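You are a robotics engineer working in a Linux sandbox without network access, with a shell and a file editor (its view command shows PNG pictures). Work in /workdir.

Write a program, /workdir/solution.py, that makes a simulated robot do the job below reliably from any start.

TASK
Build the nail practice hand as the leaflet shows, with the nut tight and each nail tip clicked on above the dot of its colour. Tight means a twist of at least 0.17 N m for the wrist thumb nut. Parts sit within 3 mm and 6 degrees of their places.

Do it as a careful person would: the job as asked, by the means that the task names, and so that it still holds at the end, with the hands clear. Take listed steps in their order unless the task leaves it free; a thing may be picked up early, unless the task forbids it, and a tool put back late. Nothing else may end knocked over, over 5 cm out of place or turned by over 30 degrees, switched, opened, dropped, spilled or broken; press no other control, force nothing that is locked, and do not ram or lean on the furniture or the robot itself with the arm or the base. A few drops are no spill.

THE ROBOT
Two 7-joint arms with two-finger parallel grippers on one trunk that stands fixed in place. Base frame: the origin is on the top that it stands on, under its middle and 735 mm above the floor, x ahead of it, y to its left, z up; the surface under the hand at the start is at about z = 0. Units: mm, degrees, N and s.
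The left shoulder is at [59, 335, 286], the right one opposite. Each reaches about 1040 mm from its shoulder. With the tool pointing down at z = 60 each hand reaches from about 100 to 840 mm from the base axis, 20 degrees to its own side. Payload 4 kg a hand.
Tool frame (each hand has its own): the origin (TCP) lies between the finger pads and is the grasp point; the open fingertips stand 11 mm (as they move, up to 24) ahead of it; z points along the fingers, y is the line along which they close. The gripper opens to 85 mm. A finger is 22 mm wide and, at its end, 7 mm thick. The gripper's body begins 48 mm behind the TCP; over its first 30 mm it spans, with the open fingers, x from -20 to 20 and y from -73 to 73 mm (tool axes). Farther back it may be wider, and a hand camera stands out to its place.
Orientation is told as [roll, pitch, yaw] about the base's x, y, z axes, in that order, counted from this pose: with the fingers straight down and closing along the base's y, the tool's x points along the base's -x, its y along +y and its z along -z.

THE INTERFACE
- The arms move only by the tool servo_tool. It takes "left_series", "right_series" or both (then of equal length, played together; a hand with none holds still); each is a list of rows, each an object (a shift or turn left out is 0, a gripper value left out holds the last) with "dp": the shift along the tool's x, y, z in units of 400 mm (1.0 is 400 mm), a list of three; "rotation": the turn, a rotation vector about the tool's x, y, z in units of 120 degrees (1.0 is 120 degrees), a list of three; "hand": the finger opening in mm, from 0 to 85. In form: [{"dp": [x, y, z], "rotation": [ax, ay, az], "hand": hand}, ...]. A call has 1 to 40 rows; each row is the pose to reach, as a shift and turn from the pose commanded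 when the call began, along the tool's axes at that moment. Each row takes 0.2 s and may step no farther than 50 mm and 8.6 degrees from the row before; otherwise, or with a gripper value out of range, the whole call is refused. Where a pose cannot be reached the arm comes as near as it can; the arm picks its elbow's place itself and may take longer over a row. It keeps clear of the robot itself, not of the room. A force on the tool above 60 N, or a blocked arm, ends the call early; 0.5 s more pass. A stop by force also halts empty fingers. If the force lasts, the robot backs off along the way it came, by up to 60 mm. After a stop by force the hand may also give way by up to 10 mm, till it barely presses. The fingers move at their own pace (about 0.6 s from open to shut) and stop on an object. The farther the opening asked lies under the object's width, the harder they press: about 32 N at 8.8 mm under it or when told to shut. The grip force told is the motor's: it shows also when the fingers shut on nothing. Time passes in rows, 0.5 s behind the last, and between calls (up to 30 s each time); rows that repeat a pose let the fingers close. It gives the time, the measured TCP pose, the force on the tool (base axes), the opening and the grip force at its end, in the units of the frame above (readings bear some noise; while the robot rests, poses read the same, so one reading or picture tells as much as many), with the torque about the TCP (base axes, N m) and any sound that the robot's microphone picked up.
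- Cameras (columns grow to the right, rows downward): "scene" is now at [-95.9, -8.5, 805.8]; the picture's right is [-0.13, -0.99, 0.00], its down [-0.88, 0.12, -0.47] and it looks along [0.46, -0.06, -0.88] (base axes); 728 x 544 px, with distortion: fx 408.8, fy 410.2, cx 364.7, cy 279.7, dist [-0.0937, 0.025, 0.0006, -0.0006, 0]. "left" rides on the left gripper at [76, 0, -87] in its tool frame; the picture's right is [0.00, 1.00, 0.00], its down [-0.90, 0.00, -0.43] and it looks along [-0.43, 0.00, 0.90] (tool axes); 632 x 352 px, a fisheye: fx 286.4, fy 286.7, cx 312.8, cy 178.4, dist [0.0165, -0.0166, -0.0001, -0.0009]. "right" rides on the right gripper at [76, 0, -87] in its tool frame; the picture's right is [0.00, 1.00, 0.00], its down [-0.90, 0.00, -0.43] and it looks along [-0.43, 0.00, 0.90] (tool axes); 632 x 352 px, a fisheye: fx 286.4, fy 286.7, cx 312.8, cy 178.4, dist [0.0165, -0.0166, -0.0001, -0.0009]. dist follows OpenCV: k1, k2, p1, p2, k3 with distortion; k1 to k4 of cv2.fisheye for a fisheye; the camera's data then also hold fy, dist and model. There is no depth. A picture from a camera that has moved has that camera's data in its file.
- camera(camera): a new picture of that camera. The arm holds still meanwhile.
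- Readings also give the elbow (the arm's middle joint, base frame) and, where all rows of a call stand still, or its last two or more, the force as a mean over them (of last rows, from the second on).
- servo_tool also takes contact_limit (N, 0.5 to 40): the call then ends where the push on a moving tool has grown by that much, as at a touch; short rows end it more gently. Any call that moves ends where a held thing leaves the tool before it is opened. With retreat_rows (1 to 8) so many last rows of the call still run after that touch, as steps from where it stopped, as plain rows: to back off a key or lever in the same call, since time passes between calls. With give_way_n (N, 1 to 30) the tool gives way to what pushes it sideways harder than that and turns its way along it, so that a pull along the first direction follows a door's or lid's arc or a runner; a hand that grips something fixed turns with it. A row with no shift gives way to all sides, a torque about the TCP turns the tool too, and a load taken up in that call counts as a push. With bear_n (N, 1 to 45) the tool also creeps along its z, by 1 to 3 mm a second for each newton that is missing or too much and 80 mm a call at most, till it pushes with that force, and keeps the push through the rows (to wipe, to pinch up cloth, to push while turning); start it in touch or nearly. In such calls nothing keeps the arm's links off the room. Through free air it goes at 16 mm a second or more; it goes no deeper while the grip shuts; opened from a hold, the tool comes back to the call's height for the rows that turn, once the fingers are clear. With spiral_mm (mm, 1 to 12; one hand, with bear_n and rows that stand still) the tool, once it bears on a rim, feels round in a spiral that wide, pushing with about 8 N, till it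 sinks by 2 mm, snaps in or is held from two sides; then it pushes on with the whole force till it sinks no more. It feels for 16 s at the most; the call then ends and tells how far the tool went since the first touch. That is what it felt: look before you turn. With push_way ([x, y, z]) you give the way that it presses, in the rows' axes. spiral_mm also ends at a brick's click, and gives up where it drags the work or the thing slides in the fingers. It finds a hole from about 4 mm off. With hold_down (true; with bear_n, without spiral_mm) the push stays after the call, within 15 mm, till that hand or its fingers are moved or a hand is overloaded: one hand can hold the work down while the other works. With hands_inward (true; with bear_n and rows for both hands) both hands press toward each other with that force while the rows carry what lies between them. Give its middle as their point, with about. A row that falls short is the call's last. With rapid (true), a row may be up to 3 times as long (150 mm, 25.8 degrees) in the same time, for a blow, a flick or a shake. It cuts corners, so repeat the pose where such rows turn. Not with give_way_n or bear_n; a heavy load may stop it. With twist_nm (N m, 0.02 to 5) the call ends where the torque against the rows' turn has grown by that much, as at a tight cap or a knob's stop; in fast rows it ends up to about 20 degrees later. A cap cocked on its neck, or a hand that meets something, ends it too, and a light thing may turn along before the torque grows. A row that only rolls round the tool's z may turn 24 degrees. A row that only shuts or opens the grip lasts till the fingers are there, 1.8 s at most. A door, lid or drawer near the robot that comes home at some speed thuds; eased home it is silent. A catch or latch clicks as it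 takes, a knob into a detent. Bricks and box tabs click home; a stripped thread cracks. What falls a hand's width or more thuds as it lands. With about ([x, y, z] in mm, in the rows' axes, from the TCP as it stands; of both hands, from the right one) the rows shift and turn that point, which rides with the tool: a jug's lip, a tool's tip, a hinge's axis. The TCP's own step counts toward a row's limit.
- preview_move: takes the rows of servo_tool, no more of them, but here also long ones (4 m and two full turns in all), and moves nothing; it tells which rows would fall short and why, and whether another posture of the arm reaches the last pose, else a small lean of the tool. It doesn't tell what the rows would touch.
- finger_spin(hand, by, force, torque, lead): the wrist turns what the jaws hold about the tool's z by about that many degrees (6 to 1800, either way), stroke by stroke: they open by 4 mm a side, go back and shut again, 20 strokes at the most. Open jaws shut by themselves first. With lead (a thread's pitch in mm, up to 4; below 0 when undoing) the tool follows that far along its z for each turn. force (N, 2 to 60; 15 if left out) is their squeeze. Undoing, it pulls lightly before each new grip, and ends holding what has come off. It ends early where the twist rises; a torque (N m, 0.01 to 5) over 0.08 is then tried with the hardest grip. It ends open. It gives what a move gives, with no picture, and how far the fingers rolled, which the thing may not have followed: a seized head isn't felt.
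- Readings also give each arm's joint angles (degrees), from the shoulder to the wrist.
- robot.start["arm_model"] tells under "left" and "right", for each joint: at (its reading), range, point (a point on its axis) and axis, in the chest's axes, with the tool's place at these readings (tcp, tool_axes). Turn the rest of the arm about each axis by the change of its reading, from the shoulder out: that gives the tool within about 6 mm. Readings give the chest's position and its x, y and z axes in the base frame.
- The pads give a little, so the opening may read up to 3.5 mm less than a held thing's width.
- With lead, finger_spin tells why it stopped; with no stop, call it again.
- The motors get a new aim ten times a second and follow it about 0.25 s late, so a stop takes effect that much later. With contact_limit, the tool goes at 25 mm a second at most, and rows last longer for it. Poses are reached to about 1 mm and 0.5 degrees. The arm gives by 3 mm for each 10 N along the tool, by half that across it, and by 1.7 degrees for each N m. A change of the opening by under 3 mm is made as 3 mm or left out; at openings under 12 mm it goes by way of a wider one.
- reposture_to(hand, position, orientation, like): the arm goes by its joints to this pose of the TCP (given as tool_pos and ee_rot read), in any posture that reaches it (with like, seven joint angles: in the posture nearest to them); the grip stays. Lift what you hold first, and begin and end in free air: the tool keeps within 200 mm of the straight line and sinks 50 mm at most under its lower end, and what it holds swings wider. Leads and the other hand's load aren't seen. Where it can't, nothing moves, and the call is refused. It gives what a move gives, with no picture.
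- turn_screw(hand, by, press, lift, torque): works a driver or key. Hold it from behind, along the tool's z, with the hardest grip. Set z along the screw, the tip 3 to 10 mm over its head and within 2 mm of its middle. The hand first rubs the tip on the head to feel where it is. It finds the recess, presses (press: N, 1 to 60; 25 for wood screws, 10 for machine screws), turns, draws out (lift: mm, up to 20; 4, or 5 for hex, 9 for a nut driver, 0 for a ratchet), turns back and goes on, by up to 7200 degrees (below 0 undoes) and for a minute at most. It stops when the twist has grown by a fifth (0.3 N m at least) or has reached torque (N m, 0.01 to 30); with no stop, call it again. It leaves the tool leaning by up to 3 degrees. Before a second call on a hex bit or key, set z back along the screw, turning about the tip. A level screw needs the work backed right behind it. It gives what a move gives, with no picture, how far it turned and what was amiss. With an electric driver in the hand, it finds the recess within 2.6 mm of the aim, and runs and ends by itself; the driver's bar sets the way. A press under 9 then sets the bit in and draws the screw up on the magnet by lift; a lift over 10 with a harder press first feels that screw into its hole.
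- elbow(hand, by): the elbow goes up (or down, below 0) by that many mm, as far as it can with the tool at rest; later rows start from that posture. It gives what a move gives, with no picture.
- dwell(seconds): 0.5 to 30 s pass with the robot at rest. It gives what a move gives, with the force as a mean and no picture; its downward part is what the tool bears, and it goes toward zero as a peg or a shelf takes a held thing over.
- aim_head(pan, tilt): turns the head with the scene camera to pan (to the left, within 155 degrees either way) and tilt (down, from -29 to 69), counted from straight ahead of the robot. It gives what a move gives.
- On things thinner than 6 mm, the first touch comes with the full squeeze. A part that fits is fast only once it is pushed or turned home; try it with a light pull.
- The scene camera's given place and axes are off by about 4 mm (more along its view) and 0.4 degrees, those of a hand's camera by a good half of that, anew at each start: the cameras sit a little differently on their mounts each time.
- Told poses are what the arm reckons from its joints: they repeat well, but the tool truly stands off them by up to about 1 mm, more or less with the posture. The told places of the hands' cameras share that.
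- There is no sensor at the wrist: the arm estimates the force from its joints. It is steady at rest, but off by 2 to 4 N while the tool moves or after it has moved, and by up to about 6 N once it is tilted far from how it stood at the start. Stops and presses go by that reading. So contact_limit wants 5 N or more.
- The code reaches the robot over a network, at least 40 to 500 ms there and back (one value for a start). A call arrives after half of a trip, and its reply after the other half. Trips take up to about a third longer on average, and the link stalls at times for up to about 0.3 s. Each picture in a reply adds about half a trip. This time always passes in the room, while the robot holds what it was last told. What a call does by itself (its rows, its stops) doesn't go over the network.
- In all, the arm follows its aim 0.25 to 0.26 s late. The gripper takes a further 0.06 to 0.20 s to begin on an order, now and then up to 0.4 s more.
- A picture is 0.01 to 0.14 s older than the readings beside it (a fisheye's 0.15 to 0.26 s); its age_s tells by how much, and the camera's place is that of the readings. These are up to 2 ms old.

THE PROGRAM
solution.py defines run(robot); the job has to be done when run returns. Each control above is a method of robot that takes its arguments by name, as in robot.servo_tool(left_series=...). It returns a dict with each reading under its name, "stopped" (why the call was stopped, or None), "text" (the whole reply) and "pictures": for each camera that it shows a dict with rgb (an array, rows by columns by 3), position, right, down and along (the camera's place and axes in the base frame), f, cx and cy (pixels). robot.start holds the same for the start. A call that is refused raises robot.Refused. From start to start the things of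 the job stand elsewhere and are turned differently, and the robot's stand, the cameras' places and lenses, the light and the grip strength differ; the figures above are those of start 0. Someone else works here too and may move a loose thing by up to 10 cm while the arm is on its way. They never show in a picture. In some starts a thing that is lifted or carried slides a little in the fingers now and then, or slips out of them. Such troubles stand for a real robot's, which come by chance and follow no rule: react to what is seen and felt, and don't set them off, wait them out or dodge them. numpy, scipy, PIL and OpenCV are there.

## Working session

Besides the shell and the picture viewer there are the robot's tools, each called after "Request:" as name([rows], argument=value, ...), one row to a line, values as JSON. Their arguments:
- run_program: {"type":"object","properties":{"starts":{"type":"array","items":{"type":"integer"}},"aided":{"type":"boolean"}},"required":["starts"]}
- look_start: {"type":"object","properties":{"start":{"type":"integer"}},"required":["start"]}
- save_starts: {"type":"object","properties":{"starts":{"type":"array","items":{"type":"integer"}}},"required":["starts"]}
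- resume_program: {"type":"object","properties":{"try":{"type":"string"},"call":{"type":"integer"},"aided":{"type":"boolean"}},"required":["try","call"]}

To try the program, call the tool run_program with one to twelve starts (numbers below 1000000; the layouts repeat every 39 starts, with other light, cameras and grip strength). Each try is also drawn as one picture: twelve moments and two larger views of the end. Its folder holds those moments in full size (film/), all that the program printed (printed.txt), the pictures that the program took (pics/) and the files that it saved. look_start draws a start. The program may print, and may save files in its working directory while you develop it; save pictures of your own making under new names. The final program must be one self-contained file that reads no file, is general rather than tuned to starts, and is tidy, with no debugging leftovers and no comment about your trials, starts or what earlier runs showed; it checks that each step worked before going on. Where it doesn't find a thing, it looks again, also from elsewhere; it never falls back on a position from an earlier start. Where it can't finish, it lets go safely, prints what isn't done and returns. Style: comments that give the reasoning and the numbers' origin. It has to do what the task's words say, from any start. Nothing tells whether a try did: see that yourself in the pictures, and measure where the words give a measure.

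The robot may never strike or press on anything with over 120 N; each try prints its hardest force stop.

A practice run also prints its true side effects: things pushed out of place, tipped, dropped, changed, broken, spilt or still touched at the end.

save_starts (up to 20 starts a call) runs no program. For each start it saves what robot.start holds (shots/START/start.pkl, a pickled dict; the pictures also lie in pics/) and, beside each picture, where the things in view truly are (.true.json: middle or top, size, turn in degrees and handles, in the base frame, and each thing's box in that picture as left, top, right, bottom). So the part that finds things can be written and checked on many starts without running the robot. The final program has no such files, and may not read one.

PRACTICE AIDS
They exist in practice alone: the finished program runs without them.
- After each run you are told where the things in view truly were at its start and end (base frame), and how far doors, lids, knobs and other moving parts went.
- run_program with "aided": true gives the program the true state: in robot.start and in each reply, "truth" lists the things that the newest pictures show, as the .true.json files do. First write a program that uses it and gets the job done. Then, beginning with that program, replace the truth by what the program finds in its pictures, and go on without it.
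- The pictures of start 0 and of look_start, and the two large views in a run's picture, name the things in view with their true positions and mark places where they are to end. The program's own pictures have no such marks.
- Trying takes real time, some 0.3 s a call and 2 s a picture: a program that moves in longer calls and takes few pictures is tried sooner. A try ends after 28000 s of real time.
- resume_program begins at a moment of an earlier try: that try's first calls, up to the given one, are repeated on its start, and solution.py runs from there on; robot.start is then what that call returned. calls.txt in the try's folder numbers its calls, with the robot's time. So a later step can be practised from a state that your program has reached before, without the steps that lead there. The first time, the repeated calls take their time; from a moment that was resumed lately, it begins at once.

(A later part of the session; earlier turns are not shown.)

Request:
run_program(starts=[7,9,11,12,13,15,18,19], aided=true)

```text
start 7: the program ran to its end; ended at 1078 s after 563 calls; force stops 0; side effects: none; picture: runs/021_start7/film.png
truly, at the start (base frame, mm): practice hand rest middle [303.0, 214.0, 31.0], turned -91.0 degrees; palm piece middle [365.0, 436.0, 16.0], turned -100.0 degrees; practice thumb middle [402.0, -134.0, 12.0], turned -90.0 degrees; practice finger middle [411.0, 13.0, 12.0], turned -90.0 degrees; practice long finger middle [473.0, -95.0, 12.0], turned -4.0 degrees; practice finger middle [411.0, -183.0, 12.0], turned -90.0 degrees; practice little finger middle [426.0, -64.0, 12.0], turned 174.0 degrees; hand back piece middle [388.0, 564.0, 10.0], turned -100.0 degrees; red nail tip middle [303.0,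 -258.0, 4.0], turned 177.0 degrees; white nail tip middle [208.0, 37.0, 4.0], turned -106.0 degrees; pink nail tip middle [315.0, 13.0, 8.0], turned -90.0 degrees; purple nail tip middle [321.0, -149.0, 8.0], turned -54.0 degrees; teal nail tip middle [255.0, -222.0, 4.0], turned -100.0 degrees; wrist thumb nut middle [273.0, 559.0, 11.0], turned -126.0 degrees; finger parts tray middle [385.0, -85.0, 5.0], turned -90.0 degrees; practice hand leaflet middle [645.0, 123.0, 133.0], turned -91.0 degrees
truly, at the end (base frame, mm): practice hand rest middle [302.0, 214.0, 31.0], turned -91.0 degrees; palm piece middle [349.0, 225.0, 26.0], turned -91.0 degrees; practice thumb middle [334.0, 164.0, 34.0], turned -33.0 degrees; practice finger middle [269.0, 249.0, 34.0], turned -101.0 degrees; practice long finger middle [258.0, 217.0, 34.0], turned -85.0 degrees; practice finger middle [271.0, 187.0, 34.0], turned -68.0 degrees; practice little finger middle [285.0, 278.0, 34.0], turned -118.0 degrees; hand back piece middle [349.0, 225.0, 44.0], turned -91.0 degrees; red nail tip middle [319.0, 141.0, 41.0], turned -32.0 degrees; white nail tip middle [237.0, 173.0, 41.0], turned -70.0 degrees; pink nail tip middle [215.0, 213.0, 41.0], turned -85.0 degrees; purple nail tip middle [233.0, 256.0, 41.0], turned -102.0 degrees; teal nail tip middle [259.0, 291.0, 41.0], turned -117.0 degrees; wrist thumb nut middle [382.0, 229.0, 57.0], turned 138.0 degrees; palm parts tray middle [345.0, 507.0, 5.0], turned -100.0 degrees
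truly, parts that move: card reader enter key slides from 0 (shut) to 2 (open) mm: -0 at the start, -0 to -0 on the way, -0 at the end
anted [232.4 254.4  36.2] yaw -100.0 tilt 0.0 True
  push [233.3 255.5  69.2] [-1.4  0.2 -1. ] 0
  push [233.4 256.2  68.7] [-1.7 -0.7  3.4] 0
  push [233.4 256.5  68.5] [-2.4 -3.6  9.9] 0
  [504] servo_tool heard: snap
  push [233.2 256.3  67.5] [-1.5 -7.4 14.8] 1
== teal tip 506
-- slide teal tip [('left', [134.0, 0.0])] [ 236.6 -224.    -0.1] yaw 74.1 tilt 0.0 506
  stock [('teal tip', [255.0, -221.0], 0.95)] dropped []
  ways 0.314 0.636
  located teal tip [ 255.4 -221.     0.2] yaw -99.5 tilt 0.0 0.94 0.85 0.30 T[255, -222] z0 yaw -100 tilt 0
Planning anew: the teal tip lies otherwise than planned for.
-- slide teal tip [('left', [-84.0, 0.0])] [ 237.4 -221.     0.2] yaw -99.5 tilt 0.0 517
  stock [('teal tip', [254.0, -221.0], 0.93)] dropped []
  ways 0.610 0.284
  located teal tip [ 253.9 -221.5    0. ] yaw -100.0 tilt 0.0 0.95 0.95 0.34 T[255, -222] z0 yaw -100 tilt 0
  colour {'teal tip': 0.2}
  pressed [ 0.1 -0.4 -0.4  0.1 -0.4 -0.2] [-2.   1.6  5.1]
  slid [-16.6   0.5   0.    0.    0.    0.5] [1.1 2.2 2.8]
  stock [('teal tip', [239.0, -220.0], 0.94)] dropped []
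  now [ 237.4 -221.     0. ] yaw -99.5 tilt 0.0 T[240, -221] z0 yaw -100 tilt 0
-- mount teal tip [('left', [-10.0, -10.0])] None 532
  stock [] dropped []
  ways 0.512 0.271
  located teal tip [ 239.2 -220.8    0.1] yaw -99.7 tilt 0.0 0.91 0.68 0.40 T[240, -221] z0 yaw -100 tilt 0
  colour {'teal tip': 0.2}
  at grip [-0.   0.2 -0.2  0.1 -0.  -0.2] [-1.   2.   0.1]
  ground 0.7 [-2.3  3.3  3.9] 0.1
  gripped 14.0 29.2 [ 0.6 -1.2 -0.   0.   0.   2.3] 0.73
  rest [302.1 214.7  -0.6] yaw -90.6 tilt 0.0 0.85 0.38 T[303, 214] z0 yaw -91 tilt 0
  base little finger [-0.8 -0.6  0.4  0.   0.   1. ] 0.85 0.61 T[285, 277] z26 yaw -116 tilt 0 [283.4 277.2  25.8] yaw -115.7 tilt 0.0
  in hand [-0.3 -0.3 -0. ] [-0.   0.   0.1] 0.75 0.56 0.56 [259.4 290.6  69.7] yaw -117.0 tilt 0.1 T[259, 292] z69 yaw -119 tilt 0
  in hand [-0.4 -0.3 -0. ] [-0.1  0.5  0.3] 0.78 0.56 0.53 [259.5 290.7  69.7] yaw -116.9 tilt 0.4 T[259, 292] z69 yaw -119 tilt 0
  touch [-0.7  0.4  1.6  0.1  0.   0.4] [-4.5  0.5  5.8] 0
  [556] servo_tool heard: snap
  touch [ 2.1 -0.2  0.6 -0.1 -0.4  0.3] [ 2.5 -1.2  5.4] 1
  rest [301.5 214.1  -1.1] yaw -90.6 tilt 0.0 0.88 0.41 T[302, 214] z0 yaw -91 tilt 0
  sits teal tip [0.1 1.  0.3 0.  0.  2. ] 0.93 0.91 T[259, 291] z37 yaw -117 tilt 0 wanted [257.7 290.2  35.4] yaw -116.7 tilt 0.0 True
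The hand is built, its nut tight and all tips clicked on.
calls 564 real 1833 cpu 109 t 1078.0

start 9: the program ran to its end; ended at 1355 s after 620 calls; force stops 0; side effects: none; picture: runs/021_start9/film.png
truly, at the start (base frame, mm): practice hand rest middle [349.0, 197.0, 31.0], turned -173.0 degrees; palm piece middle [329.0, 444.0, 16.0], turned -115.0 degrees; practice thumb middle [402.0, -134.0, 12.0], turned -90.0 degrees; practice finger middle [411.0, 13.0, 12.0], turned -90.0 degrees; practice long finger middle [418.0, -85.0, 12.0], turned -90.0 degrees; practice finger middle [422.0, -181.0, 12.0], turned 100.0 degrees; practice little finger middle [404.0, -36.0, 12.0], turned -90.0 degrees; hand back piece middle [384.0, 562.0, 10.0], turned -115.0 degrees; red nail tip middle [315.0, -36.0, 8.0], turned -90.0 degrees; white nail tip middle [281.0, -164.0, 8.0], turned -65.0 degrees; pink nail tip middle [315.0, 13.0, 8.0], turned -90.0 degrees; purple nail tip middle [312.0, -235.0, 4.0], turned 104.0 degrees; teal nail tip middle [236.0, -225.0, 4.0], turned -75.0 degrees; wrist thumb nut middle [285.0, 591.0, 11.0], turned 120.0 degrees; finger parts tray middle [385.0, -85.0, 5.0], turned -90.0 degrees; practice hand leaflet middle [661.0, 175.0, 133.0], turned -87.0 degrees
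truly, at the end (base frame, mm): practice hand rest middle [348.0, 196.0, 31.0], turned -174.0 degrees; palm piece middle [365.0, 151.0, 26.0], turned -174.0 degrees; practice thumb middle [303.0, 160.0, 34.0], turned -118.0 degrees; practice finger middle [318.0, 225.0, 34.0], turned -152.0 degrees; practice long finger middle [346.0, 240.0, 34.0], turned -168.0 degrees; practice finger middle [378.0, 235.0, 34.0], turned 178.0 degrees; practice little finger middle [409.0, 221.0, 34.0], turned 161.0 degrees; hand back piece middle [365.0, 151.0, 44.0], turned -174.0 degrees; red nail tip middle [279.0, 173.0, 41.0], turned -118.0 degrees; white nail tip middle [301.0, 257.0, 41.0], turned -152.0 degrees; pink nail tip middle [337.0, 283.0, 41.0], turned -168.0 degrees; purple nail tip middle [380.0, 271.0, 41.0], turned 177.0 degrees; teal nail tip middle [418.0, 249.0, 41.0], turned 162.0 degrees; wrist thumb nut middle [373.0, 119.0, 57.0], turned -50.0 degrees; palm parts tray middle [328.0, 518.0, 5.0], turned -115.0 degrees
0.1  0.1 -0.1 -0.2  0.1 -0.1] [-0.9 -0.4  1.7]
  ground 0.4 [-1.2  0.5  5.5] -0.7
  gripped 14.1 27.1 [ 0.1 -0.3 -0.  -0.   0.   0. ] 0.84
  rest [347.9 196.4  -0.1] yaw -173.8 tilt 0.0 0.94 0.45 T[348, 196] z0 yaw -174 tilt 0
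  base finger [ 0.4 -0.3  0.7  0.  -0.   0.4] 0.95 0.53 T[378, 234] z26 yaw 177 tilt 0 [378.  234.8  26.6] yaw 177.5 tilt 0.0
  in hand [-1.2 -0.  -0. ] [ 0.  0. -0.] 0.82 0.52 0.44 [379.4 269.1  70.6] yaw 177.0 tilt 0.0 T[380, 270] z71 yaw 177 tilt 0
  in hand [-1.2 -0.  -0. ] [ 0.   0.2 -0.2] 0.86 0.50 0.42 [379.4 269.1  70.6] yaw 176.9 tilt 0.2 T[380, 270] z71 yaw 177 tilt 0
  touch [ 0.4 -0.4  2.   0.1 -0.1 -0.1] [-1.1  1.1  5.6] 0
  touch [-0.  -0.6  0.3 -0.  -0.1 -0.2] [0.4 0.4 5.5] 0
  [579] servo_tool heard: snap
  push [379.5 270.2  61. ] [-0.6 -0.4 10.2] 1
  rest [347.8 196.1  -0. ] yaw -173.8 tilt 0.0 0.97 0.40 T[348, 196] z0 yaw -174 tilt 0
  sits purple tip [ 0.1  0.4  0.4  0.   0.  -0. ] 0.98 1.00 T[380, 271] z37 yaw 177 tilt 0 wanted [379.3 270.7  36.5] yaw 177.1 tilt 0.0 True
== teal tip 584
-- mount teal tip [('left', [13.0, 0.0])] None 584
  stock [('teal tip', [236.0, -225.0], 0.95)] dropped []
  ways 0.607 0.371
  located teal tip [ 236.3 -225.2    0.1] yaw -76.8 tilt 0.0 0.95 1.00 0.34 T[236, -225] z0 yaw -75 tilt 0
  colour {'teal tip': 0.2}
  at grip [-0.1 -0.3 -0.5  0.  -0.1 -0.1] [-1.2  0.7  1.8]
  ground 0.1 [-1.3  1.2  3.9] 0.1
  gripped 14.1 27.0 [ 0.4 -1.  -0.   0.  -0.   1.3] 0.97
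  rest [348.  196.4  -0.1] yaw -173.8 tilt 0.0 0.92 0.44 T[348, 196] z0 yaw -174 tilt 0
  base little finger [ 0.7 -0.4  0.9  0.  -0.   0.1] 0.93 0.53 T[409, 221] z26 yaw 160 tilt 0 [409.2 221.3  26.8] yaw 160.2 tilt 0.0
  in hand [-1.  -0.3 -0. ] [ 0.   0.  -0.2] 0.75 0.52 0.53 [418.4 247.6  70.1] yaw 159.8 tilt 0.1 T[419, 248] z70 yaw 160 tilt 0
  in hand [-1.  -0.4 -0. ] [-0.   0.2 -0.8] 0.79 0.50 0.50 [418.5 247.5  70.1] yaw 159.2 tilt 0.4 T[419, 248] z70 yaw 160 tilt 0
  touch [-0.1  0.7  2.3  0.   0.   0.2] [-0.1  0.5  6. ] 0
  touch [ 0.4 -0.2  1.   0.3  0.2  0.3] [-0.3 -0.2  3.2] 0
  push [420.1 248.2  63.2] [-2.6  0.4 13.5] 0
  [613] servo_tool heard: snap
  push [419.4 248.4  61.9] [-2.2 -0.2 16.4] 1
  rest [348.2 196.1  -0.6] yaw -173.7 tilt 0.0 0.98 0.39 T[348, 196] z0 yaw -174 tilt 0
  sits teal tip [-0.6  0.9 -0.1 -0.  -0.   1.4] 0.98 0.91 T[418, 249] z37 yaw 162 tilt 0 wanted [418.5 248.6  35.9] yaw 160.2 tilt 0.0 True
The hand is built, its nut tight and all tips clicked on.
calls 621 real 2116 cpu 106 t 1355.0

start 11: the program ran to its end; ended at 1239 s after 631 calls; force stops 0; side effects: none; picture: runs/021_start11/film.png
truly, at the start (base frame, mm): practice hand rest middle [314.0, 227.0, 31.0], turned -92.0 degrees; palm piece middle [379.0, 445.0, 16.0], turned -80.0 degrees; practice thumb middle [497.0, -113.0, 12.0], turned 3.0 degrees; practice finger middle [472.0, 188.0, 8.0], turned 1.0 degrees; practice long finger middle [400.0, -79.0, 12.0], turned 85.0 degrees; practice finger middle [398.0, -170.0, 12.0], turned 86.0 degrees; practice little finger middle [412.0, -43.0, 12.0], turned -90.0 degrees; hand back piece middle [357.0, 573.0, 10.0], turned -80.0 degrees; red nail tip middle [323.0, -43.0, 8.0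], turned -90.0 degrees; white nail tip middle [316.0, -172.0, 8.0], turned 99.0 degrees; pink nail tip middle [230.0, 29.0, 4.0], turned -71.0 degrees; purple nail tip middle [286.0, -50.0, 8.0], turned -29.0 degrees; teal nail tip middle [323.0, -141.0, 8.0], turned -90.0 degrees; wrist thumb nut middle [272.0, 373.0, 11.0], turned 162.0 degrees; finger parts tray middle [393.0, -92.0, 5.0], turned -90.0 degrees; practice hand leaflet middle [654.0, 145.0, 133.0], turned -89.0 degrees
truly, at the end (base frame, mm): practice hand rest middle [313.0, 226.0, 31.0], turned -93.0 degrees; palm piece middle [360.0, 236.0, 26.0], turned -93.0 degrees; practice thumb middle [343.0, 176.0, 34.0], turned -37.0 degrees; practice finger middle [281.0, 201.0, 34.0], turned -72.0 degrees; practice long finger middle [269.0, 231.0, 34.0], turned -87.0 degrees; practice finger middle [280.0, 262.0, 34.0], turned -102.0 degrees; practice little finger middle [298.0, 291.0, 34.0], turned -119.0 degrees; hand back piece middle [360.0, 236.0, 44.0], turned -93.0 degrees; red nail tip middle [327.0, 154.0, 41.0], turned -36.0 degrees; white nail tip middle [246.0, 190.0, 41.0], turned -72.0 degrees; pink nail tip middle [226.0, 228.0, 41.0], turned -86.0 degrees; purple nail tip middle [245.0, 270.0, 41.0], turned -102.0 degrees; teal nail tip middle [272.0, 305.0, 41.0], turned -119.0 degrees; wrist thumb nut middle [394.0, 239.0, 57.0], turned 68.0 degrees; palm parts tray middle [337.0, 506.0, 5.0], turned -80.0 degrees
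truly, parts that move: card reader cancel key slides from 0 (shut) to 2 (open) mm: -0 at the start, -0 to -0 on the way, -0 at the end; card reader enter key slides from 0 (shut) to 2 (open) mm: -0 at the start, -0 to -0 on the way, -0 at the end
92 0.41 T[313, 226] z0 yaw -93 tilt 0
  base finger [0.5 0.9 0.2 0.  0.  0.3] 0.92 0.66 T[281, 262] z26 yaw -101 tilt 0 [279.4 262.4  25.9] yaw -101.3 tilt 0.0
  in hand [-0.1  0.2  0. ] [-0.  -0.   0.1] 0.88 0.50 0.41 [243.4 268.3  70. ] yaw -101.6 tilt 0.2 T[244, 268] z70 yaw -101 tilt 0
  in hand [-0.1  0.3  0. ] [-0.  -0.2  0.4] 0.87 0.50 0.42 [243.4 268.2  70. ] yaw -101.3 tilt 0.1 T[244, 268] z70 yaw -101 tilt 0
  touch [ 0.3  0.1  2.7  0.1 -0.   0. ] [-0.8 -2.1  7.1] 0
  touch [ 0.4  0.5  1.1  0.1 -0.1  0. ] [-1.8 -0.7  1. ] 0
  push [245.5 270.2  61.8] [-2.  -3.8  9.1] 0
  push [245.5 270.2  61.7] [-1.4 -5.1 13.3] 0
  push [245.5 270.3  61.6] [-2.  -6.8 16.5] 0
  [591] servo_tool heard: snap
  push [245.5 270.   60.3] [-2.1 -8.9 17.5] 1
  rest [312.8 226.1  -0.5] yaw -92.5 tilt 0.0 0.93 0.38 T[313, 226] z0 yaw -93 tilt 0
  sits purple tip [ 0.5  1.1  0.2 -0.   0.  -0.2] 0.96 1.00 T[245, 270] z37 yaw -102 tilt 0 wanted [243.8 268.6  36. ] yaw -101.6 tilt 0.0 True
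== teal tip 596
-- mount teal tip [('right', [-0.0, 0.0])] None 596
  stock [('teal tip', [323.0, -141.0], 0.96)] dropped []
  ways 0.694 0.343
  located teal tip [ 322.9 -141.3    3.8] yaw -90.0 tilt 0.0 0.97 1.00 0.27 T[323, -141] z4 yaw -90 tilt 0
  colour {'teal tip': 0.1}
  at grip [ 0.1  0.2 -0.2  0.1  0.1  0.2] [ 1.6 -2.2 -0.3]
  ground 0.5 [ 0.9 -3.4  7.1] 3.8
  gripped 13.9 25.0 [ 0.4 -0.  -0.   0.  -0.   0. ] 0.95
  rest [312.6 226.2  -0.6] yaw -92.5 tilt 0.0 0.92 0.40 T[313, 226] z0 yaw -93 tilt 0
  base little finger [0.3 0.7 0.3 0.  0.  0.5] 0.93 0.64 T[298, 290] z26 yaw -118 tilt 0 [297.1 290.5  25.7] yaw -118.1 tilt 0.0
  in hand [-0.3  0.2 -0. ] [-0.   0.   0.2] 0.83 0.48 0.53 [271.7 303.1  70. ] yaw -118.3 tilt 0.0 T[272, 304] z70 yaw -118 tilt 0
  in hand [-0.3  0.4 -0. ] [-0.1  0.1  0.9] 0.85 0.50 0.50 [271.6 303.   70. ] yaw -117.6 tilt 0.2 T[272, 304] z70 yaw -118 tilt 0
  touch [ 0.5  1.   3.3  0.  -0.  -0.2] [-1.9 -1.2  6. ] 0
  touch [ 0.6  0.6  1.5  0.  -0.  -0.2] [ 0.2 -1.5  4.7] 0
  push [272.6 305.2  62.3] [ 0.7 -2.8 10.6] 0
  push [272.4 305.3  62.2] [ 0.9 -4.  14.4] 0
  [623] servo_tool heard: snap
  push [272.4 304.8  61.2] [-0.7 -5.8 17.8] 1
  rest [313.1 226.4  -0.7] yaw -92.6 tilt 0.0 0.93 0.40 T[313, 226] z0 yaw -93 tilt 0
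  sits teal tip [-0.3  1.1  0.1 -0.  -0.   0.5] 0.98 1.00 T[272, 305] z37 yaw -119 tilt 0 wanted [271.9 304.   35.8] yaw -118.7 tilt 0.0 True
The hand is built, its nut tight and all tips clicked on.
calls 632 real 2018 cpu 125 t 1238.8

start 12: the program ran to its end; ended at 1081 s after 536 calls; force stops 0; side effects: none; picture: runs/021_start12/film.png
truly, at the start (base frame, mm): practice hand rest middle [386.0, 202.0, 31.0], turned -105.0 degrees; palm piece middle [404.0, 458.0, 16.0], turned -75.0 degrees; practice thumb middle [402.0, -134.0, 12.0], turned -90.0 degrees; practice finger middle [402.0, 13.0, 12.0], turned 117.0 degrees; practice long finger middle [418.0, -85.0, 12.0], turned -90.0 degrees; practice finger middle [411.0, -183.0, 12.0], turned -90.0 degrees; practice little finger middle [404.0, -36.0, 12.0], turned -90.0 degrees; hand back piece middle [370.0, 584.0, 10.0], turned -75.0 degrees; red nail tip middle [324.0, -255.0, 4.0], turned -179.0 degrees; white nail tip middle [258.0, -257.0, 4.0], turned -91.0 degrees; pink nail tip middle [284.0, 23.0, 8.0], turned -4.0 degrees; purple nail tip middle [322.0, -207.0, 8.0], turned 22.0 degrees; teal nail tip middle [304.0, -115.0, 8.0], turned -33.0 degrees; wrist thumb nut middle [266.0, 493.0, 11.0], turned -3.0 degrees; practice hand leaflet middle [652.0, 209.0, 133.0], turned -88.0 degrees; finger parts tray middle [385.0, -85.0, 5.0], turned -90.0 degrees
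truly, at the end (base frame, mm): practice hand rest middle [386.0, 202.0, 31.0], turned -105.0 degrees; palm piece middle [435.0, 200.0, 26.0], turned -106.0 degrees; practice thumb middle [404.0, 145.0, 34.0], turned -48.0 degrees; practice finger middle [362.0, 244.0, 34.0], turned -115.0 degrees; practice long finger middle [344.0, 215.0, 34.0], turned -99.0 degrees; practice finger middle [348.0, 183.0, 34.0], turned -83.0 degrees; practice little finger middle [386.0, 267.0, 34.0], turned -132.0 degrees; hand back piece middle [434.0, 200.0, 44.0], turned -105.0 degrees; red nail tip middle [384.0, 127.0, 41.0], turned -49.0 degrees; white nail tip middle [312.0, 179.0, 41.0], turned -86.0 degrees; pink nail tip middle [302.0, 222.0, 41.0], turned -99.0 degrees; purple nail tip middle [329.0, 259.0, 41.0], turned -115.0 degrees; teal nail tip middle [364.0, 287.0, 41.0], turned -131.0 degrees; wrist thumb nut middle [468.0, 196.0, 57.0], turned -109.0 degrees; palm parts tray middle [356.0, 514.0, 5.0], turned -75.0 degrees
] yaw -114.3 tilt 0.2 T[328, 259] z70 yaw -114 tilt 0
  in hand [-0.  -0.1 -0. ] [ 0.  -0.   0.5] 0.86 0.51 0.46 [329.  258.6  70.5] yaw -113.8 tilt 0.2 T[328, 259] z70 yaw -114 tilt 0
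  touch [ 0.1 -0.   2.6  0.   0.1 -0.1] [-0.3  0.1  3.3] 0
  touch [ 0.1  0.4  1.  -0.   0.  -0.1] [ 0.2 -0.7  2.2] 0
  push [330.1 259.9  62.9] [ 0.1 -3.9  8.2] 0
  push [330.1 260.   62.8] [-0.9 -5.8 12.6] 0
  push [330.1 260.   62.6] [-1.5 -7.2 15.3] 0
  push [330.1 259.8  62.5] [-2.1 -8.3 18.3] 0
  rest [387.3 201.9  -0.3] yaw -105.1 tilt 0.0 0.92 0.40 T[386, 202] z0 yaw -105 tilt 0
  sits purple tip [-0.1  1.5  0.9 -0.   0.  -0.9] 0.97 1.00 T[329, 260] z38 yaw -115 tilt 0 wanted [329.2 258.4  36.2] yaw -114.2 tilt 0.0 True
  rest [386.6 201.6  -0.1] yaw -105.2 tilt 0.0 0.88 0.50 T[386, 202] z0 yaw -105 tilt 0
  sits purple tip [ 0.4  1.4  1.4 -0.  -0.  -0.7] 0.95 1.00 T[329, 260] z38 yaw -115 tilt 0 wanted [328.7 258.2  36.4] yaw -114.3 tilt 0.0 True
  push [329.3 259.4  69.7] [-0.1  0.2  0.5] 0
  [500] servo_tool heard: snap
  push [329.4 259.1  68.1] [-2.2 -1.1  5.7] 1
== teal tip 502
-- mount teal tip [('left', [56.0, 0.0])] None 502
  stock [('teal tip', [304.0, -114.0], 0.97)] dropped []
  ways 0.671 0.324
  located teal tip [ 304.3 -114.3    3.8] yaw -33.4 tilt 0.0 0.95 1.00 0.28 T[304, -114] z4 yaw -33 tilt 0
  colour {'teal tip': 0.2}
  at grip [-0.6 -0.2  0.3  0.1 -0.3  0.2] [-1.6  0.5 -2.1]
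  ground -0.1 [-1.5 -0.4  4.7] 3.8
  gripped 14.1 34.1 [ 0.8 -0.4 -0.   0.  -0.   0.1] 0.88
  rest [386.4 201.6  -0.3] yaw -105.2 tilt 0.0 0.93 0.43 T[386, 202] z0 yaw -105 tilt 0
  base little finger [1.3 0.3 0.8 0.  0.  0.2] 0.91 0.51 T[386, 267] z26 yaw -131 tilt 0 [386.3 267.5  26.5] yaw -131.0 tilt 0.0
  in hand [-0.5 -0.4  0. ] [ 0.  -0.  -0.2] 0.75 0.51 0.50 [364.3 286.4  69.4] yaw -131.4 tilt 0.1 T[364, 287] z70 yaw -131 tilt 0
  in hand [-0.5 -0.4  0. ] [ 0.  -0.1 -0.8] 0.76 0.51 0.49 [364.4 286.4  69.4] yaw -131.9 tilt 0.1 T[364, 287] z70 yaw -131 tilt 0
  touch [ 0.5  0.1  2.2 -0.1 -0.1 -0.1] [-1.7 -0.5  6.5] 0
  touch [ 0.6 -0.2  0.2 -0.1 -0.2 -0.1] [-2.3 -0.1  3.8] 0
  [529] servo_tool heard: snap
  push [365.2 286.3  60.7] [-3.4 -0.8 11.1] 1
  rest [386.9 201.7  -0.5] yaw -105.2 tilt 0.0 0.94 0.41 T[386, 202] z0 yaw -105 tilt 0
  sits teal tip [ 0.6  0.8  0.4 -0.  -0.   1.1] 0.96 1.00 T[364, 287] z37 yaw -131 tilt 0 wanted [363.7 286.4  36. ] yaw -131.3 tilt 0.0 True
The hand is built, its nut tight and all tips clicked on.
calls 537 real 1761 cpu 95 t 1080.9

start 13: the program ran to its end; ended at 1167 s after 570 calls; force stops 0; side effects: none; picture: runs/021_start13/film.png
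truly, at the start (base frame, mm): practice hand rest middle [570.0, -39.0, 31.0], turned -5.0 degrees; palm piece middle [768.0, -67.0, 16.0], turned -180.0 degrees; practice thumb middle [216.0, -52.0, 12.0], turned -180.0 degrees; practice finger middle [429.0, -47.0, 8.0], turned 0.0 degrees; practice long finger middle [265.0, -68.0, 12.0], turned -180.0 degrees; practice finger middle [167.0, -61.0, 12.0], turned -180.0 degrees; practice little finger middle [314.0, -54.0, 12.0], turned -180.0 degrees; hand back piece middle [898.0, -66.0, 10.0], turned -180.0 degrees; red nail tip middle [325.0, 58.0, 8.0], turned 39.0 degrees; white nail tip middle [151.0, 37.0, 8.0], turned -77.0 degrees; pink nail tip middle [381.0, 36.0, 8.0], turned 102.0 degrees; purple nail tip middle [253.0, 42.0, 8.0], turned -48.0 degrees; teal nail tip middle [92.0, 61.0, 4.0], turned -135.0 degrees; wrist thumb nut middle [724.0, 242.0, 7.0], turned -107.0 degrees; practice hand leaflet middle [495.0, -305.0, 133.0], turned -177.0 degrees; card reader enter key middle [564.0, -536.0, 210.0], slid to -0.0 (shut 0.0, open 2.0)
truly, at the end (base frame, mm): practice hand rest middle [570.0, -38.0, 31.0], turned -5.0 degrees; palm piece middle [563.0, 9.0, 26.0], turned -5.0 degrees; practice thumb middle [622.0, -11.0, 34.0], turned 51.0 degrees; practice finger middle [534.0, -70.0, 34.0], turned -13.0 degrees; practice long finger middle [565.0, -82.0, 34.0], turned 2.0 degrees; practice finger middle [595.0, -72.0, 34.0], turned 17.0 degrees; practice little finger middle [506.0, -51.0, 34.0], turned -32.0 degrees; hand back piece middle [563.0, 9.0, 44.0], turned -4.0 degrees; red nail tip middle [644.0, -28.0, 41.0], turned 51.0 degrees; white nail tip middle [606.0, -107.0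, 41.0], turned 17.0 degrees; pink nail tip middle [566.0, -126.0, 41.0], turned 3.0 degrees; purple nail tip middle [526.0, -106.0, 41.0], turned -14.0 degrees; teal nail tip middle [491.0, -76.0, 41.0], turned -31.0 degrees; wrist thumb nut middle [560.0, 43.0, 57.0], turned -104.0 degrees; day cream jar middle [370.0, -590.0, 217.0], turned -180.0 degrees; payment card middle [490.0, -550.0, 185.0], turned 90.0 degrees
truly, parts that move: card reader enter key slides from 0 (shut) to 2 (open) mm: -0 at the start, -0 to -0 on the way, -0 at the end; card reader cancel key slides from 0 (shut) to 2 (open) mm: -0 at the start, -0 to -0 on the way, -0 at the end
 0.7 -0.4  2.5  0.1  0.1 -0.2] [-1.6 -0.7  3.3] 0
  touch [-0.2  0.1  0.7  0.1 -0.  -0.2] [ 0.4 -1.1  5.1] 0
  push [ 526.1 -105.3   62.7] [-1.8 -0.3  9.1] 0
  [510] servo_tool heard: snap
  push [ 525.9 -105.4   61.7] [-3.6 -0.1 13.2] 1
  rest [569.9 -38.4  -0.2] yaw -4.6 tilt 0.0 0.85 0.40 T[570, -38] z0 yaw -5 tilt 0
  sits purple tip [ 0.7 -0.7 -0.2  0.  -0.   0.1] 0.95 1.00 T[526, -106] z37 yaw -14 tilt 0 wanted [ 524.8 -105.7   36.3] yaw -13.7 tilt 0.0 True
== teal tip 515
-- slide teal tip [('right', [62.0, -20.0])] [ 91.2 107.8  -0.1] yaw -132.8 tilt 0.0 515
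  stock [('teal tip', [92.0, 60.0], 0.95)] dropped []
  ways 0.671 0.438
  located teal tip [92.2 60.  -0.1] yaw -135.6 tilt 0.0 0.96 1.00 0.29 T[92, 61] z0 yaw -135 tilt 0
  colour {'teal tip': 0.1}
  pressed [-0.   0.6 -0.7 -0.1  0.2  0. ] [ 2.5 -0.8  4.6]
  slid [-1.1 47.8  0.   0.   0.   2.9] [ 1.4 -2.7  3.2]
  stock [('teal tip', [92.0, 105.0], 0.98)] dropped []
  now [ 91.2 107.8  -0.1] yaw -132.8 tilt 0.0 T[91, 105] z0 yaw -132 tilt 0
-- mount teal tip [('right', [-43.0, 0.0])] None 533
  stock [('teal tip', [91.0, 104.0], 0.97)] dropped []
  ways 0.714 0.409
  located teal tip [ 91.3 104.3  -0.3] yaw -132.3 tilt 0.0 0.97 1.00 0.26 T[91, 105] z0 yaw -132 tilt 0
  colour {'teal tip': 0.1}
  at grip [-0.2 -0.2  0.3  0.1 -0.4 -0.3] [-1.1 -0.1 -0.1]
  ground 0.6 [-0.3 -3.5  7. ] -0.3
  gripped 14.0 26.0 [-0.1 -0.6 -0.   0.   0.  -0.1] 0.95
  rest [570.4 -38.7  -0.2] yaw -4.7 tilt 0.0 0.86 0.42 T[570, -38] z0 yaw -5 tilt 0
  base little finger [ 0.5  0.2  0.6 -0.   0.  -0.1] 0.92 0.51 T[506, -51] z26 yaw -31 tilt 0 [506.7 -51.9  26.4] yaw -30.9 tilt 0.0
  in hand [0.1 0.8 0. ] [-0.  -0.  -0.2] 0.82 0.64 0.43 [491.  -77.   69.3] yaw -31.1 tilt 0.1 T[490, -77] z69 yaw -30 tilt 0
  in hand [0.1 0.9 0. ] [-0.2 -0.2 -0.6] 0.84 0.67 0.42 [491.1 -77.   69.3] yaw -31.5 tilt 0.4 T[490, -77] z69 yaw -30 tilt 0
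  touch [ 0.5  0.3  2.7  0.1 -0.   0.1] [-2.3 -1.7  6.3] 0
  touch [ 0.6  0.4  1.1  0.2 -0.1  0.1] [0.5 1.2 3.9] 0
  push [492.6 -74.9  63.2] [-1.8 -0.7 11.5] 0
  push [492.7 -74.7  63.2] [-3.7 -2.9 17.2] 0
  push [492.9 -74.9  63.2] [-4.3 -2.4 18.8] 0
  [563] servo_tool heard: snap
  rest [570.4 -38.2  -0.5] yaw -4.8 tilt 0.0 0.77 0.40 T[570, -38] z0 yaw -5 tilt 0
  sits teal tip [-0.2 -0.2 -0.1  0.   0.  -0.1] 0.97 0.94 T[491, -76] z37 yaw -31 tilt 0 wanted [491.3 -76.2  36. ] yaw -30.9 tilt 0.0 True
The hand is built, its nut tight and all tips clicked on.
calls 571 real 2001 cpu 124 t 1166.9

start 15: the program ran to its end; ended at 2669 s after 1150 calls; force stops 0; side effects: none; picture: runs/021_start15/film.png
truly, at the start (base frame, mm): practice hand rest middle [550.0, 51.0, 31.0], turned 164.0 degrees; palm piece middle [810.0, -69.0, 16.0], turned 179.0 degrees; practice thumb middle [190.0, -65.0, 12.0], turned 19.0 degrees; practice finger middle [337.0, -81.0, 12.0], turned 177.0 degrees; practice long finger middle [238.0, -83.0, 12.0], turned 177.0 degrees; practice finger middle [218.0, -4.0, 12.0], turned -95.0 degrees; practice little finger middle [288.0, -71.0, 12.0], turned 177.0 degrees; hand back piece middle [943.0, 15.0, 10.0], turned -26.0 degrees; red nail tip middle [388.0, 115.0, 4.0], turned 177.0 degrees; white nail tip middle [129.0, 108.0, 4.0], turned -122.0 degrees; pink nail tip middle [236.0, 29.0, 8.0], turned 88.0 degrees; purple nail tip middle [118.0, 59.0, 8.0], turned 10.0 degrees; teal nail tip middle [311.0, 37.0, 8.0], turned -83.0 degrees; wrist thumb nut middle [749.0, 204.0, 7.0], turned 6.0 degrees; practice hand leaflet middle [571.0, -294.0, 133.0], turned -180.0 degrees; card reader enter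 key middle [564.0, -536.0, 210.0], slid to -0.0 (shut 0.0, open 2.0)
truly, at the end (base frame, mm): practice hand rest middle [550.0, 51.0, 31.0], turned 164.0 degrees; palm piece middle [549.0, 3.0, 26.0], turned 164.0 degrees; practice thumb middle [495.0, 33.0, 34.0], turned -140.0 degrees; practice finger middle [593.0, 74.0, 34.0], turned 155.0 degrees; practice long finger middle [565.0, 93.0, 34.0], turned 170.0 degrees; practice finger middle [532.0, 89.0, 34.0], turned -174.0 degrees; practice little finger middle [615.0, 51.0, 34.0], turned 139.0 degrees; hand back piece middle [548.0, 3.0, 44.0], turned 165.0 degrees; red nail tip middle [477.0, 54.0, 42.0], turned -131.0 degrees; white nail tip middle [129.0, 108.0, 4.0], turned -122.0 degrees; pink nail tip middle [236.0, 29.0, 8.0], turned 88.0 degrees; purple nail tip middle [118.0, 59.0, 8.0], turned 10.0 degrees; teal nail tip middle [310.0, 37.0, 8.0], turned -83.0 degrees; wrist thumb nut middle [543.0, -30.0, 57.0], turned 165.0 degrees; practice hand leaflet middle [570.0, -295.0, 133.0], turned -179.0 degrees; finger parts tray middle [240.0, -50.0, 5.0], turned 177.0 degrees
truly, parts that move: card reader enter key slides from 0 (shut) to 2 (open) mm: -0 at the start, -0 to -0 on the way, -0 at the end; card reader cancel key slides from 0 (shut) to 2 (open) mm: -0 at the start, -0 to -0 on the way, -0 at the end
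tool hardest press of base, trunk or arm so far: 36 N
  [1144] servo_tool hardest press of base, trunk or arm so far: 36 N
  stock [('purple tip', [119.0, 61.0], 0.96)] dropped []
search ['red tip'] 250 [ 810. -120.    0.] 192
  [1146] servo_tool hardest press of base, trunk or arm so far: 36 N
  [1147] servo_tool hardest press of base, trunk or arm so far: 36 N
  [1148] servo_tool hardest press of base, trunk or arm so far: 36 N
  stock [] dropped []
search ['red tip'] 250 [ 570. -180.    0.] 144
  [1150] servo_tool hardest press of base, trunk or arm so far: 36 N
Traceback (most recent call last):
  File "solution.py", line 2384, in run
    try: _run(rec)
         ~~~~^^^^^
  File "solution.py", line 2340, in run
    install(cell, seat)
    ~~~~~~~^^^^^^^^^^^^
  File "solution.py", line 2304, in install
    carry_out(cell, next_move(cell, seat), seat)
                    ~~~~~~~~~^^^^^^^^^^^^
  File "solution.py", line 2214, in next_move
    search(cell, [seat.kind], (250, 180))
    ~~~~~~^^^^^^^^^^^^^^^^^^^^^^^^^^^^^^^
  File "solution.py", line 1467, in search
    picture = glance(cell, unseen[best], distance)
  File "solution.py", line 1443, in glance
    picture = cell.look_at(point, distance)
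  File "solution.py", line 1306, in look_at
    return self.photo(arm) if tool and self.reach(arm, tool, WIDE_OPEN) else None
                                       ~~~~~~~~~~^^^^^^^^^^^^^^^^^^^^^^
  File "solution.py", line 1282, in reach
    return arm.travel(tool, opening)
           ~~~~~~~~~~^^^^^^^^^^^^^^^
  File "solution.py", line 1121, in travel
    self.line(goal, rest=1)
    ~~~~~~~~~^^^^^^^^^^^^^^
  File "solution.py", line 1062, in line
    return self.follow(between(self.aim, goal, step, most=40 - rest) + [goal] * rest, **options)
           ~~~~~~~~~~~^^^^^^^^^^^^^^^^^^^^^^^^^^^^^^^^^^^^^^^^^^^^^^^^^^^^^^^^^^^^^^^^^^^^^^^^^^
  File "solution.py", line 1045, in follow
    stopped = self.cell.call("servo_tool", **{f"{self.side}_series": self.rows(poses, opening)}, **options)["stopped"]
              ~~~~~~~~~~~~~~^^^^^^^^^^^^^^^^^^^^^^^^^^^^^^^^^^^^^^^^^^^^^^^^^^^^^^^^^^^^^^^^^^^^^^^^^^^^^^^
  File "solution.py", line 1174, in call
    self.readings = getattr(self.robot, name)(**arguments)
                    ~~~~~~~~~~~~~~~~~~~~~~~~~^^^^^^^^^^^^^
  File "solution.py", line 2371, in f
    if len(s.log)>1150: raise SystemError("dev cap")
                        ^^^^^^^^^^^^^^^^^^^^^^^^^^^^
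SystemError: dev cap

calls 1151 real 3403 cpu 432 t 2668.8

start 18: the program ran to its end; ended at 1907 s after 905 calls; force stops 0; side effects: none; picture: runs/021_start18/film.png
truly, at the start (base frame, mm): practice hand rest middle [543.0, 37.0, 31.0], turned -175.0 degrees; palm piece middle [822.0, -67.0, 16.0], turned -161.0 degrees; practice thumb middle [216.0, -52.0, 12.0], turned -180.0 degrees; practice finger middle [544.0, -159.0, 8.0], turned -117.0 degrees; practice long finger middle [262.0, -88.0, 12.0], turned -4.0 degrees; practice finger middle [167.0, -61.0, 12.0], turned -180.0 degrees; practice little finger middle [314.0, -54.0, 12.0], turned 180.0 degrees; hand back piece middle [963.0, -24.0, 10.0], turned -154.0 degrees; red nail tip middle [239.0, 32.0, 8.0], turned 120.0 degrees; white nail tip middle [147.0, 101.0, 4.0], turned 173.0 degrees; pink nail tip middle [158.0, 143.0, 4.0], turned -134.0 degrees; purple nail tip middle [151.0, 33.0, 8.0], turned 39.0 degrees; teal nail tip middle [192.0, 28.0, 8.0], turned 106.0 degrees; wrist thumb nut middle [781.0, 39.0, 11.0], turned -171.0 degrees; practice hand leaflet middle [668.0, -318.0, 133.0], turned -179.0 degrees; card reader enter key middle [564.0, -536.0, 210.0], slid to -0.0 (shut 0.0, open 2.0)
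truly, at the end (base frame, mm): practice hand rest middle [543.0, 37.0, 31.0], turned -175.0 degrees; palm piece middle [559.0, -9.0, 26.0], turned -175.0 degrees; practice thumb middle [498.0, 1.0, 34.0], turned -119.0 degrees; practice finger middle [512.0, 65.0, 34.0], turned -152.0 degrees; practice long finger middle [540.0, 81.0, 34.0], turned -167.0 degrees; practice finger middle [574.0, 74.0, 34.0], turned 176.0 degrees; practice little finger middle [604.0, 60.0, 34.0], turned 159.0 degrees; hand back piece middle [559.0, -8.0, 44.0], turned -175.0 degrees; red nail tip middle [474.0, 14.0, 41.0], turned -119.0 degrees; white nail tip middle [495.0, 98.0, 41.0], turned -153.0 degrees; pink nail tip middle [530.0, 123.0, 41.0], turned -164.0 degrees; purple nail tip middle [577.0, 111.0, 41.0], turned 177.0 degrees; teal nail tip middle [615.0, 87.0, 41.0], turned 159.0 degrees; wrist thumb nut middle [567.0, -41.0, 57.0], turned 6.0 degrees; day cream jar middle [370.0, -590.0, 217.0], turned -180.0 degrees; payment card middle [490.0, -550.0, 185.0], turned 90.0 degrees
truly, parts that move: card reader enter key slides from 0 (shut) to 2 (open) mm: -0 at the start, -0 to -0 on the way, -0 at the end; card reader cancel key slides from 0 (shut) to 2 (open) mm: -0 at the start, -0 to -0 on the way, -0 at the end; card reader five key slides from 0 (shut) to 2 (open) mm: -0 at the start, -0 to -0 on the way, -0 at the end
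.0 0.93 0.41 T[543, 37] z0 yaw -175 tilt 0
  base finger [ 0.6 -0.6  0.3  0.  -0.  -0.7] 0.91 0.66 T[574, 74] z26 yaw 176 tilt 0 [574.6  73.5  26.2] yaw 175.5 tilt 0.0
  in hand [-0.2  0.1  0. ] [-0.  -0.   0.1] 0.80 0.51 0.43 [575.4 109.9  69.7] yaw 176.7 tilt 0.1 T[575, 111] z70 yaw 178 tilt 0
  in hand [-0.2  0.2  0. ] [-0.  -0.1  0.2] 0.79 0.53 0.44 [575.4 109.9  69.7] yaw 176.8 tilt 0.2 T[575, 111] z70 yaw 178 tilt 0
  touch [-0.5  0.3  2.6  0.1 -0.  -0.1] [ 0.3 -1.5  3.4] 0
  touch [-0.1  0.6  1.   0.1 -0.  -0.1] [1.1 0.9 3.4] 0
  push [576.9 109.7  62.2] [-1.4 -0.8  9.9] 0
  [857] servo_tool heard: snap
  push [576.8 109.7  61.2] [-2.7 -2.7 13.3] 1
  rest [543.5  35.8  -0.1] yaw -174.7 tilt 0.0 0.96 0.41 T[543, 37] z0 yaw -175 tilt 0
  sits purple tip [ 0.9  0.2  0.   0.  -0.   1.1] 0.96 1.00 T[577, 111] z37 yaw 177 tilt 0 wanted [576.2 109.9  36.4] yaw 176.2 tilt 0.0 True
== teal tip 862
-- mount teal tip [('left', [15.0, 0.0])] None 862
  stock [('teal tip', [192.0, 28.0], 0.98)] dropped []
  ways 0.690 0.386
  located teal tip [191.7  27.7   3.8] yaw 106.2 tilt 0.0 0.97 1.00 0.28 T[192, 28] z4 yaw 106 tilt 0
  colour {'teal tip': 0.1}
  at grip [ 0.1 -0.2 -0.1 -0.1 -0.  -0.2] [ 2.2 -0.6  1. ]
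  ground 0.2 [ 0.9 -0.2  9.3] 3.8
  gripped 14.0 26.1 [ 0.4 -0.1 -0.  -0.   0.  -0. ] 0.74
elbow left [ 56.7  64.7  65.9  66.1 -56.7  80.4 -68.3]
  -> [ 43.9  54.   29.1  65.2 -25.3  66.6 -84.4]
  rest [543.1  36.    0.3] yaw -174.4 tilt 0.0 0.90 0.55 T[543, 37] z0 yaw -175 tilt 0
  base little finger [ 0.6 -0.5  0.1  0.  -0.  -0.3] 0.91 0.48 T[604, 60] z26 yaw 159 tilt 0 [604.4  60.2  26.4] yaw 159.2 tilt 0.0
  in hand [-0.2 -0.3  0. ] [ 0.  -0.   0.2] 0.95 0.50 0.34 [613.8  88.   69.7] yaw 159.8 tilt 0.0 T[614, 88] z70 yaw 159 tilt 0
  in hand [-0.2 -0.3  0. ] [-0.  -0.2  0.4] 0.96 0.50 0.34 [613.8  88.   69.7] yaw 160.0 tilt 0.2 T[614, 88] z70 yaw 159 tilt 0
  touch [ 0.4 -0.3  2.6  0.1 -0.1 -0.2] [-2.1  0.4  4.3] 0
  touch [ 0.3 -0.4  0.9 -0.1 -0.2 -0.2] [-0.2 -0.4  3.1] 0
  push [614.7  85.5  62. ] [-0.9  0.4  8.6] 0
  push [614.9  85.5  61.9] [-2.9  1.2 13.3] 0
  [897] servo_tool heard: snap
  push [614.6  85.5  60.9] [-3.7  1.4 16. ] 1
  rest [542.8  36.    0.3] yaw -174.4 tilt 0.0 0.92 0.59 T[543, 37] z0 yaw -175 tilt 0
  sits teal tip [ 0.8 -0.8  0.1 -0.  -0.  -0.3] 0.93 1.00 T[615, 87] z37 yaw 159 tilt 0 wanted [613.8  87.6  36.8] yaw 159.5 tilt 0.0 True
The hand is built, its nut tight and all tips clicked on.
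calls 906 real 3073 cpu 201 t 1907.4

start 19: the program ran to its end; ended at 1488 s after 709 calls; force stops 0; side effects: none; picture: runs/021_start19/film.png
truly, at the start (base frame, mm): practice hand rest middle [430.0, 205.0, 31.0], turned 175.0 degrees; palm piece middle [432.0, 444.0, 16.0], turned -86.0 degrees; practice thumb middle [409.0, -122.0, 12.0], turned -180.0 degrees; practice finger middle [454.0, 10.0, 12.0], turned -27.0 degrees; practice long finger middle [483.0, -114.0, 12.0], turned -174.0 degrees; practice finger middle [411.0, -183.0, 12.0], turned -90.0 degrees; practice little finger middle [366.0, -41.0, 12.0], turned 112.0 degrees; hand back piece middle [422.0, 574.0, 10.0], turned -86.0 degrees; red nail tip middle [277.0, -65.0, 8.0], turned -3.0 degrees; white nail tip middle [319.0, -197.0, 8.0], turned 145.0 degrees; pink nail tip middle [313.0, 32.0, 8.0], turned 39.0 degrees; purple nail tip middle [205.0, 38.0, 4.0], turned -23.0 degrees; teal nail tip middle [305.0, -151.0, 8.0], turned 75.0 degrees; wrist thumb nut middle [148.0, 524.0, 7.0], turned -10.0 degrees; finger parts tray middle [385.0, -85.0, 5.0], turned -90.0 degrees; practice hand leaflet middle [654.0, 194.0, 133.0], turned -90.0 degrees
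truly, at the end (base frame, mm): practice hand rest middle [430.0, 204.0, 31.0], turned 175.0 degrees; palm piece middle [438.0, 157.0, 26.0], turned 174.0 degrees; practice thumb middle [379.0, 177.0, 34.0], turned -130.0 degrees; practice finger middle [406.0, 239.0, 34.0], turned -163.0 degrees; practice long finger middle [437.0, 248.0, 34.0], turned -179.0 degrees; practice finger middle [468.0, 235.0, 34.0], turned 167.0 degrees; practice little finger middle [495.0, 216.0, 34.0], turned 149.0 degrees; hand back piece middle [438.0, 157.0, 44.0], turned 175.0 degrees; red nail tip middle [358.0, 195.0, 41.0], turned -130.0 degrees; white nail tip middle [396.0, 274.0, 41.0], turned -163.0 degrees; pink nail tip middle [436.0, 292.0, 41.0], turned -180.0 degrees; purple nail tip middle [476.0, 271.0, 41.0], turned 167.0 degrees; teal nail tip middle [510.0, 242.0, 41.0], turned 149.0 degrees; wrist thumb nut middle [439.0, 123.0, 57.0], turned 155.0 degrees; palm parts tray middle [395.0, 508.0, 5.0], turned -86.0 degrees
t grip [-0.   0.4 -0.2  0.   0.  -0. ] [ 1.8 -1.3 -0.4]
  ground 1.1 [1.2 0.  7.5] -0.4
  gripped 14.0 29.9 [ 0.6 -1.1 -0.  -0.   0.  -0.6] 0.95
  rest [431.1 203.7  -0.7] yaw 175.0 tilt 0.0 0.75 0.57 T[430, 204] z0 yaw 175 tilt 0
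  base finger [ 1.1 -0.6  0.2  0.   0.   0.4] 0.81 0.50 T[468, 236] z26 yaw 166 tilt 0 [468.9 235.4  25.5] yaw 166.4 tilt 0.0
  in hand [ 0.6  1.8 -0. ] [-0.   0.  -0.1] 0.85 0.55 0.44 [477.6 270.   69.9] yaw 165.7 tilt 0.0 T[477, 270] z70 yaw 167 tilt 0
  in hand [ 0.6  2.1 -0. ] [-0.1  0.2  0.6] 0.87 0.61 0.39 [477.9 269.9  69.9] yaw 166.4 tilt 0.2 T[477, 270] z70 yaw 167 tilt 0
  touch [ 0.2 -0.3  3.7  0.   0.   0.3] [-1.4 -0.7  6.9] 0
  touch [ 0.6  0.4  2.  -0.1 -0.   0.3] [-0.7  0.5  6.5] 0
  push [476.8 269.9  62.3] [-0.9  1.5 13.8] 0
  [671] servo_tool heard: snap
  push [476.6 269.8  60.9] [-2.6  1.2 16.6] 1
  rest [431.3 204.   -0.2] yaw 174.9 tilt 0.0 0.82 0.59 T[430, 204] z0 yaw 175 tilt 0
  sits purple tip [ 0.6  0.3  0.8 -0.  -0.   1.3] 0.88 1.00 T[476, 271] z37 yaw 167 tilt 0 wanted [476.9 271.   36.3] yaw 165.8 tilt 0.0 True
== teal tip 676
-- mount teal tip [('left', [165.0, 0.0])] None 676
  stock [('teal tip', [306.0, -152.0], 0.96)] dropped []
  ways 0.584 0.330
  located teal tip [ 306.4 -152.2    3.9] yaw 75.5 tilt 0.0 0.93 1.00 0.35 T[305, -151] z4 yaw 75 tilt 0
  colour {'teal tip': 0.2}
  at grip [-0.4 -0.2  0.4 -0.  -0.1  0.1] [ 0.4  0.3 -0.1]
  ground 1.0 [-0.7  1.5  5.7] 3.9
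  gripped 14.0 30.1 [-0.8 -0.5 -0.   0.   0.  -0.4] 0.93
  rest [431.4 203.8  -0.6] yaw 175.1 tilt 0.0 0.80 0.43 T[430, 204] z0 yaw 175 tilt 0
  base little finger [ 1.1 -0.4  0.9  0.  -0.   0.6] 0.87 0.53 T[495, 216] z26 yaw 149 tilt 0 [496.7 216.6  26.3] yaw 149.5 tilt 0.0
  in hand [-0.7 -0.4 -0. ] [ 0.  0. -0.] 0.62 0.56 0.60 [510.5 240.9  69.2] yaw 148.8 tilt 0.1 T[509, 242] z69 yaw 149 tilt 0
  in hand [-0.8 -0.6 -0. ] [-0.1  0.3 -0.4] 0.66 0.60 0.58 [510.6 240.7  69.2] yaw 148.4 tilt 0.3 T[509, 242] z69 yaw 149 tilt 0
  touch [ 0.8 -0.3  3.3  0.1 -0.  -0.2] [-1.8  0.9  6.9] 0
  touch [ 0.5 -1.   1.1 -0.1 -0.1  0.2] [-1.2  0.1  5.3] 0
  [703] servo_tool heard: snap
  push [511.6 242.1  61.7] [-5.3 -1.8 12.1] 1
  rest [432.4 203.3  -0.6] yaw 175.1 tilt 0.0 0.69 0.41 T[430, 204] z0 yaw 175 tilt 0
  sits teal tip [ 0.7  0.4  0.1 -0.   0.  -0.7] 0.94 1.00 T[510, 242] z37 yaw 149 tilt 0 wanted [511.5 241.2  35.9] yaw 149.0 tilt 0.0 True
The hand is built, its nut tight and all tips clicked on.
calls 710 real 2444 cpu 133 t 1487.8
```

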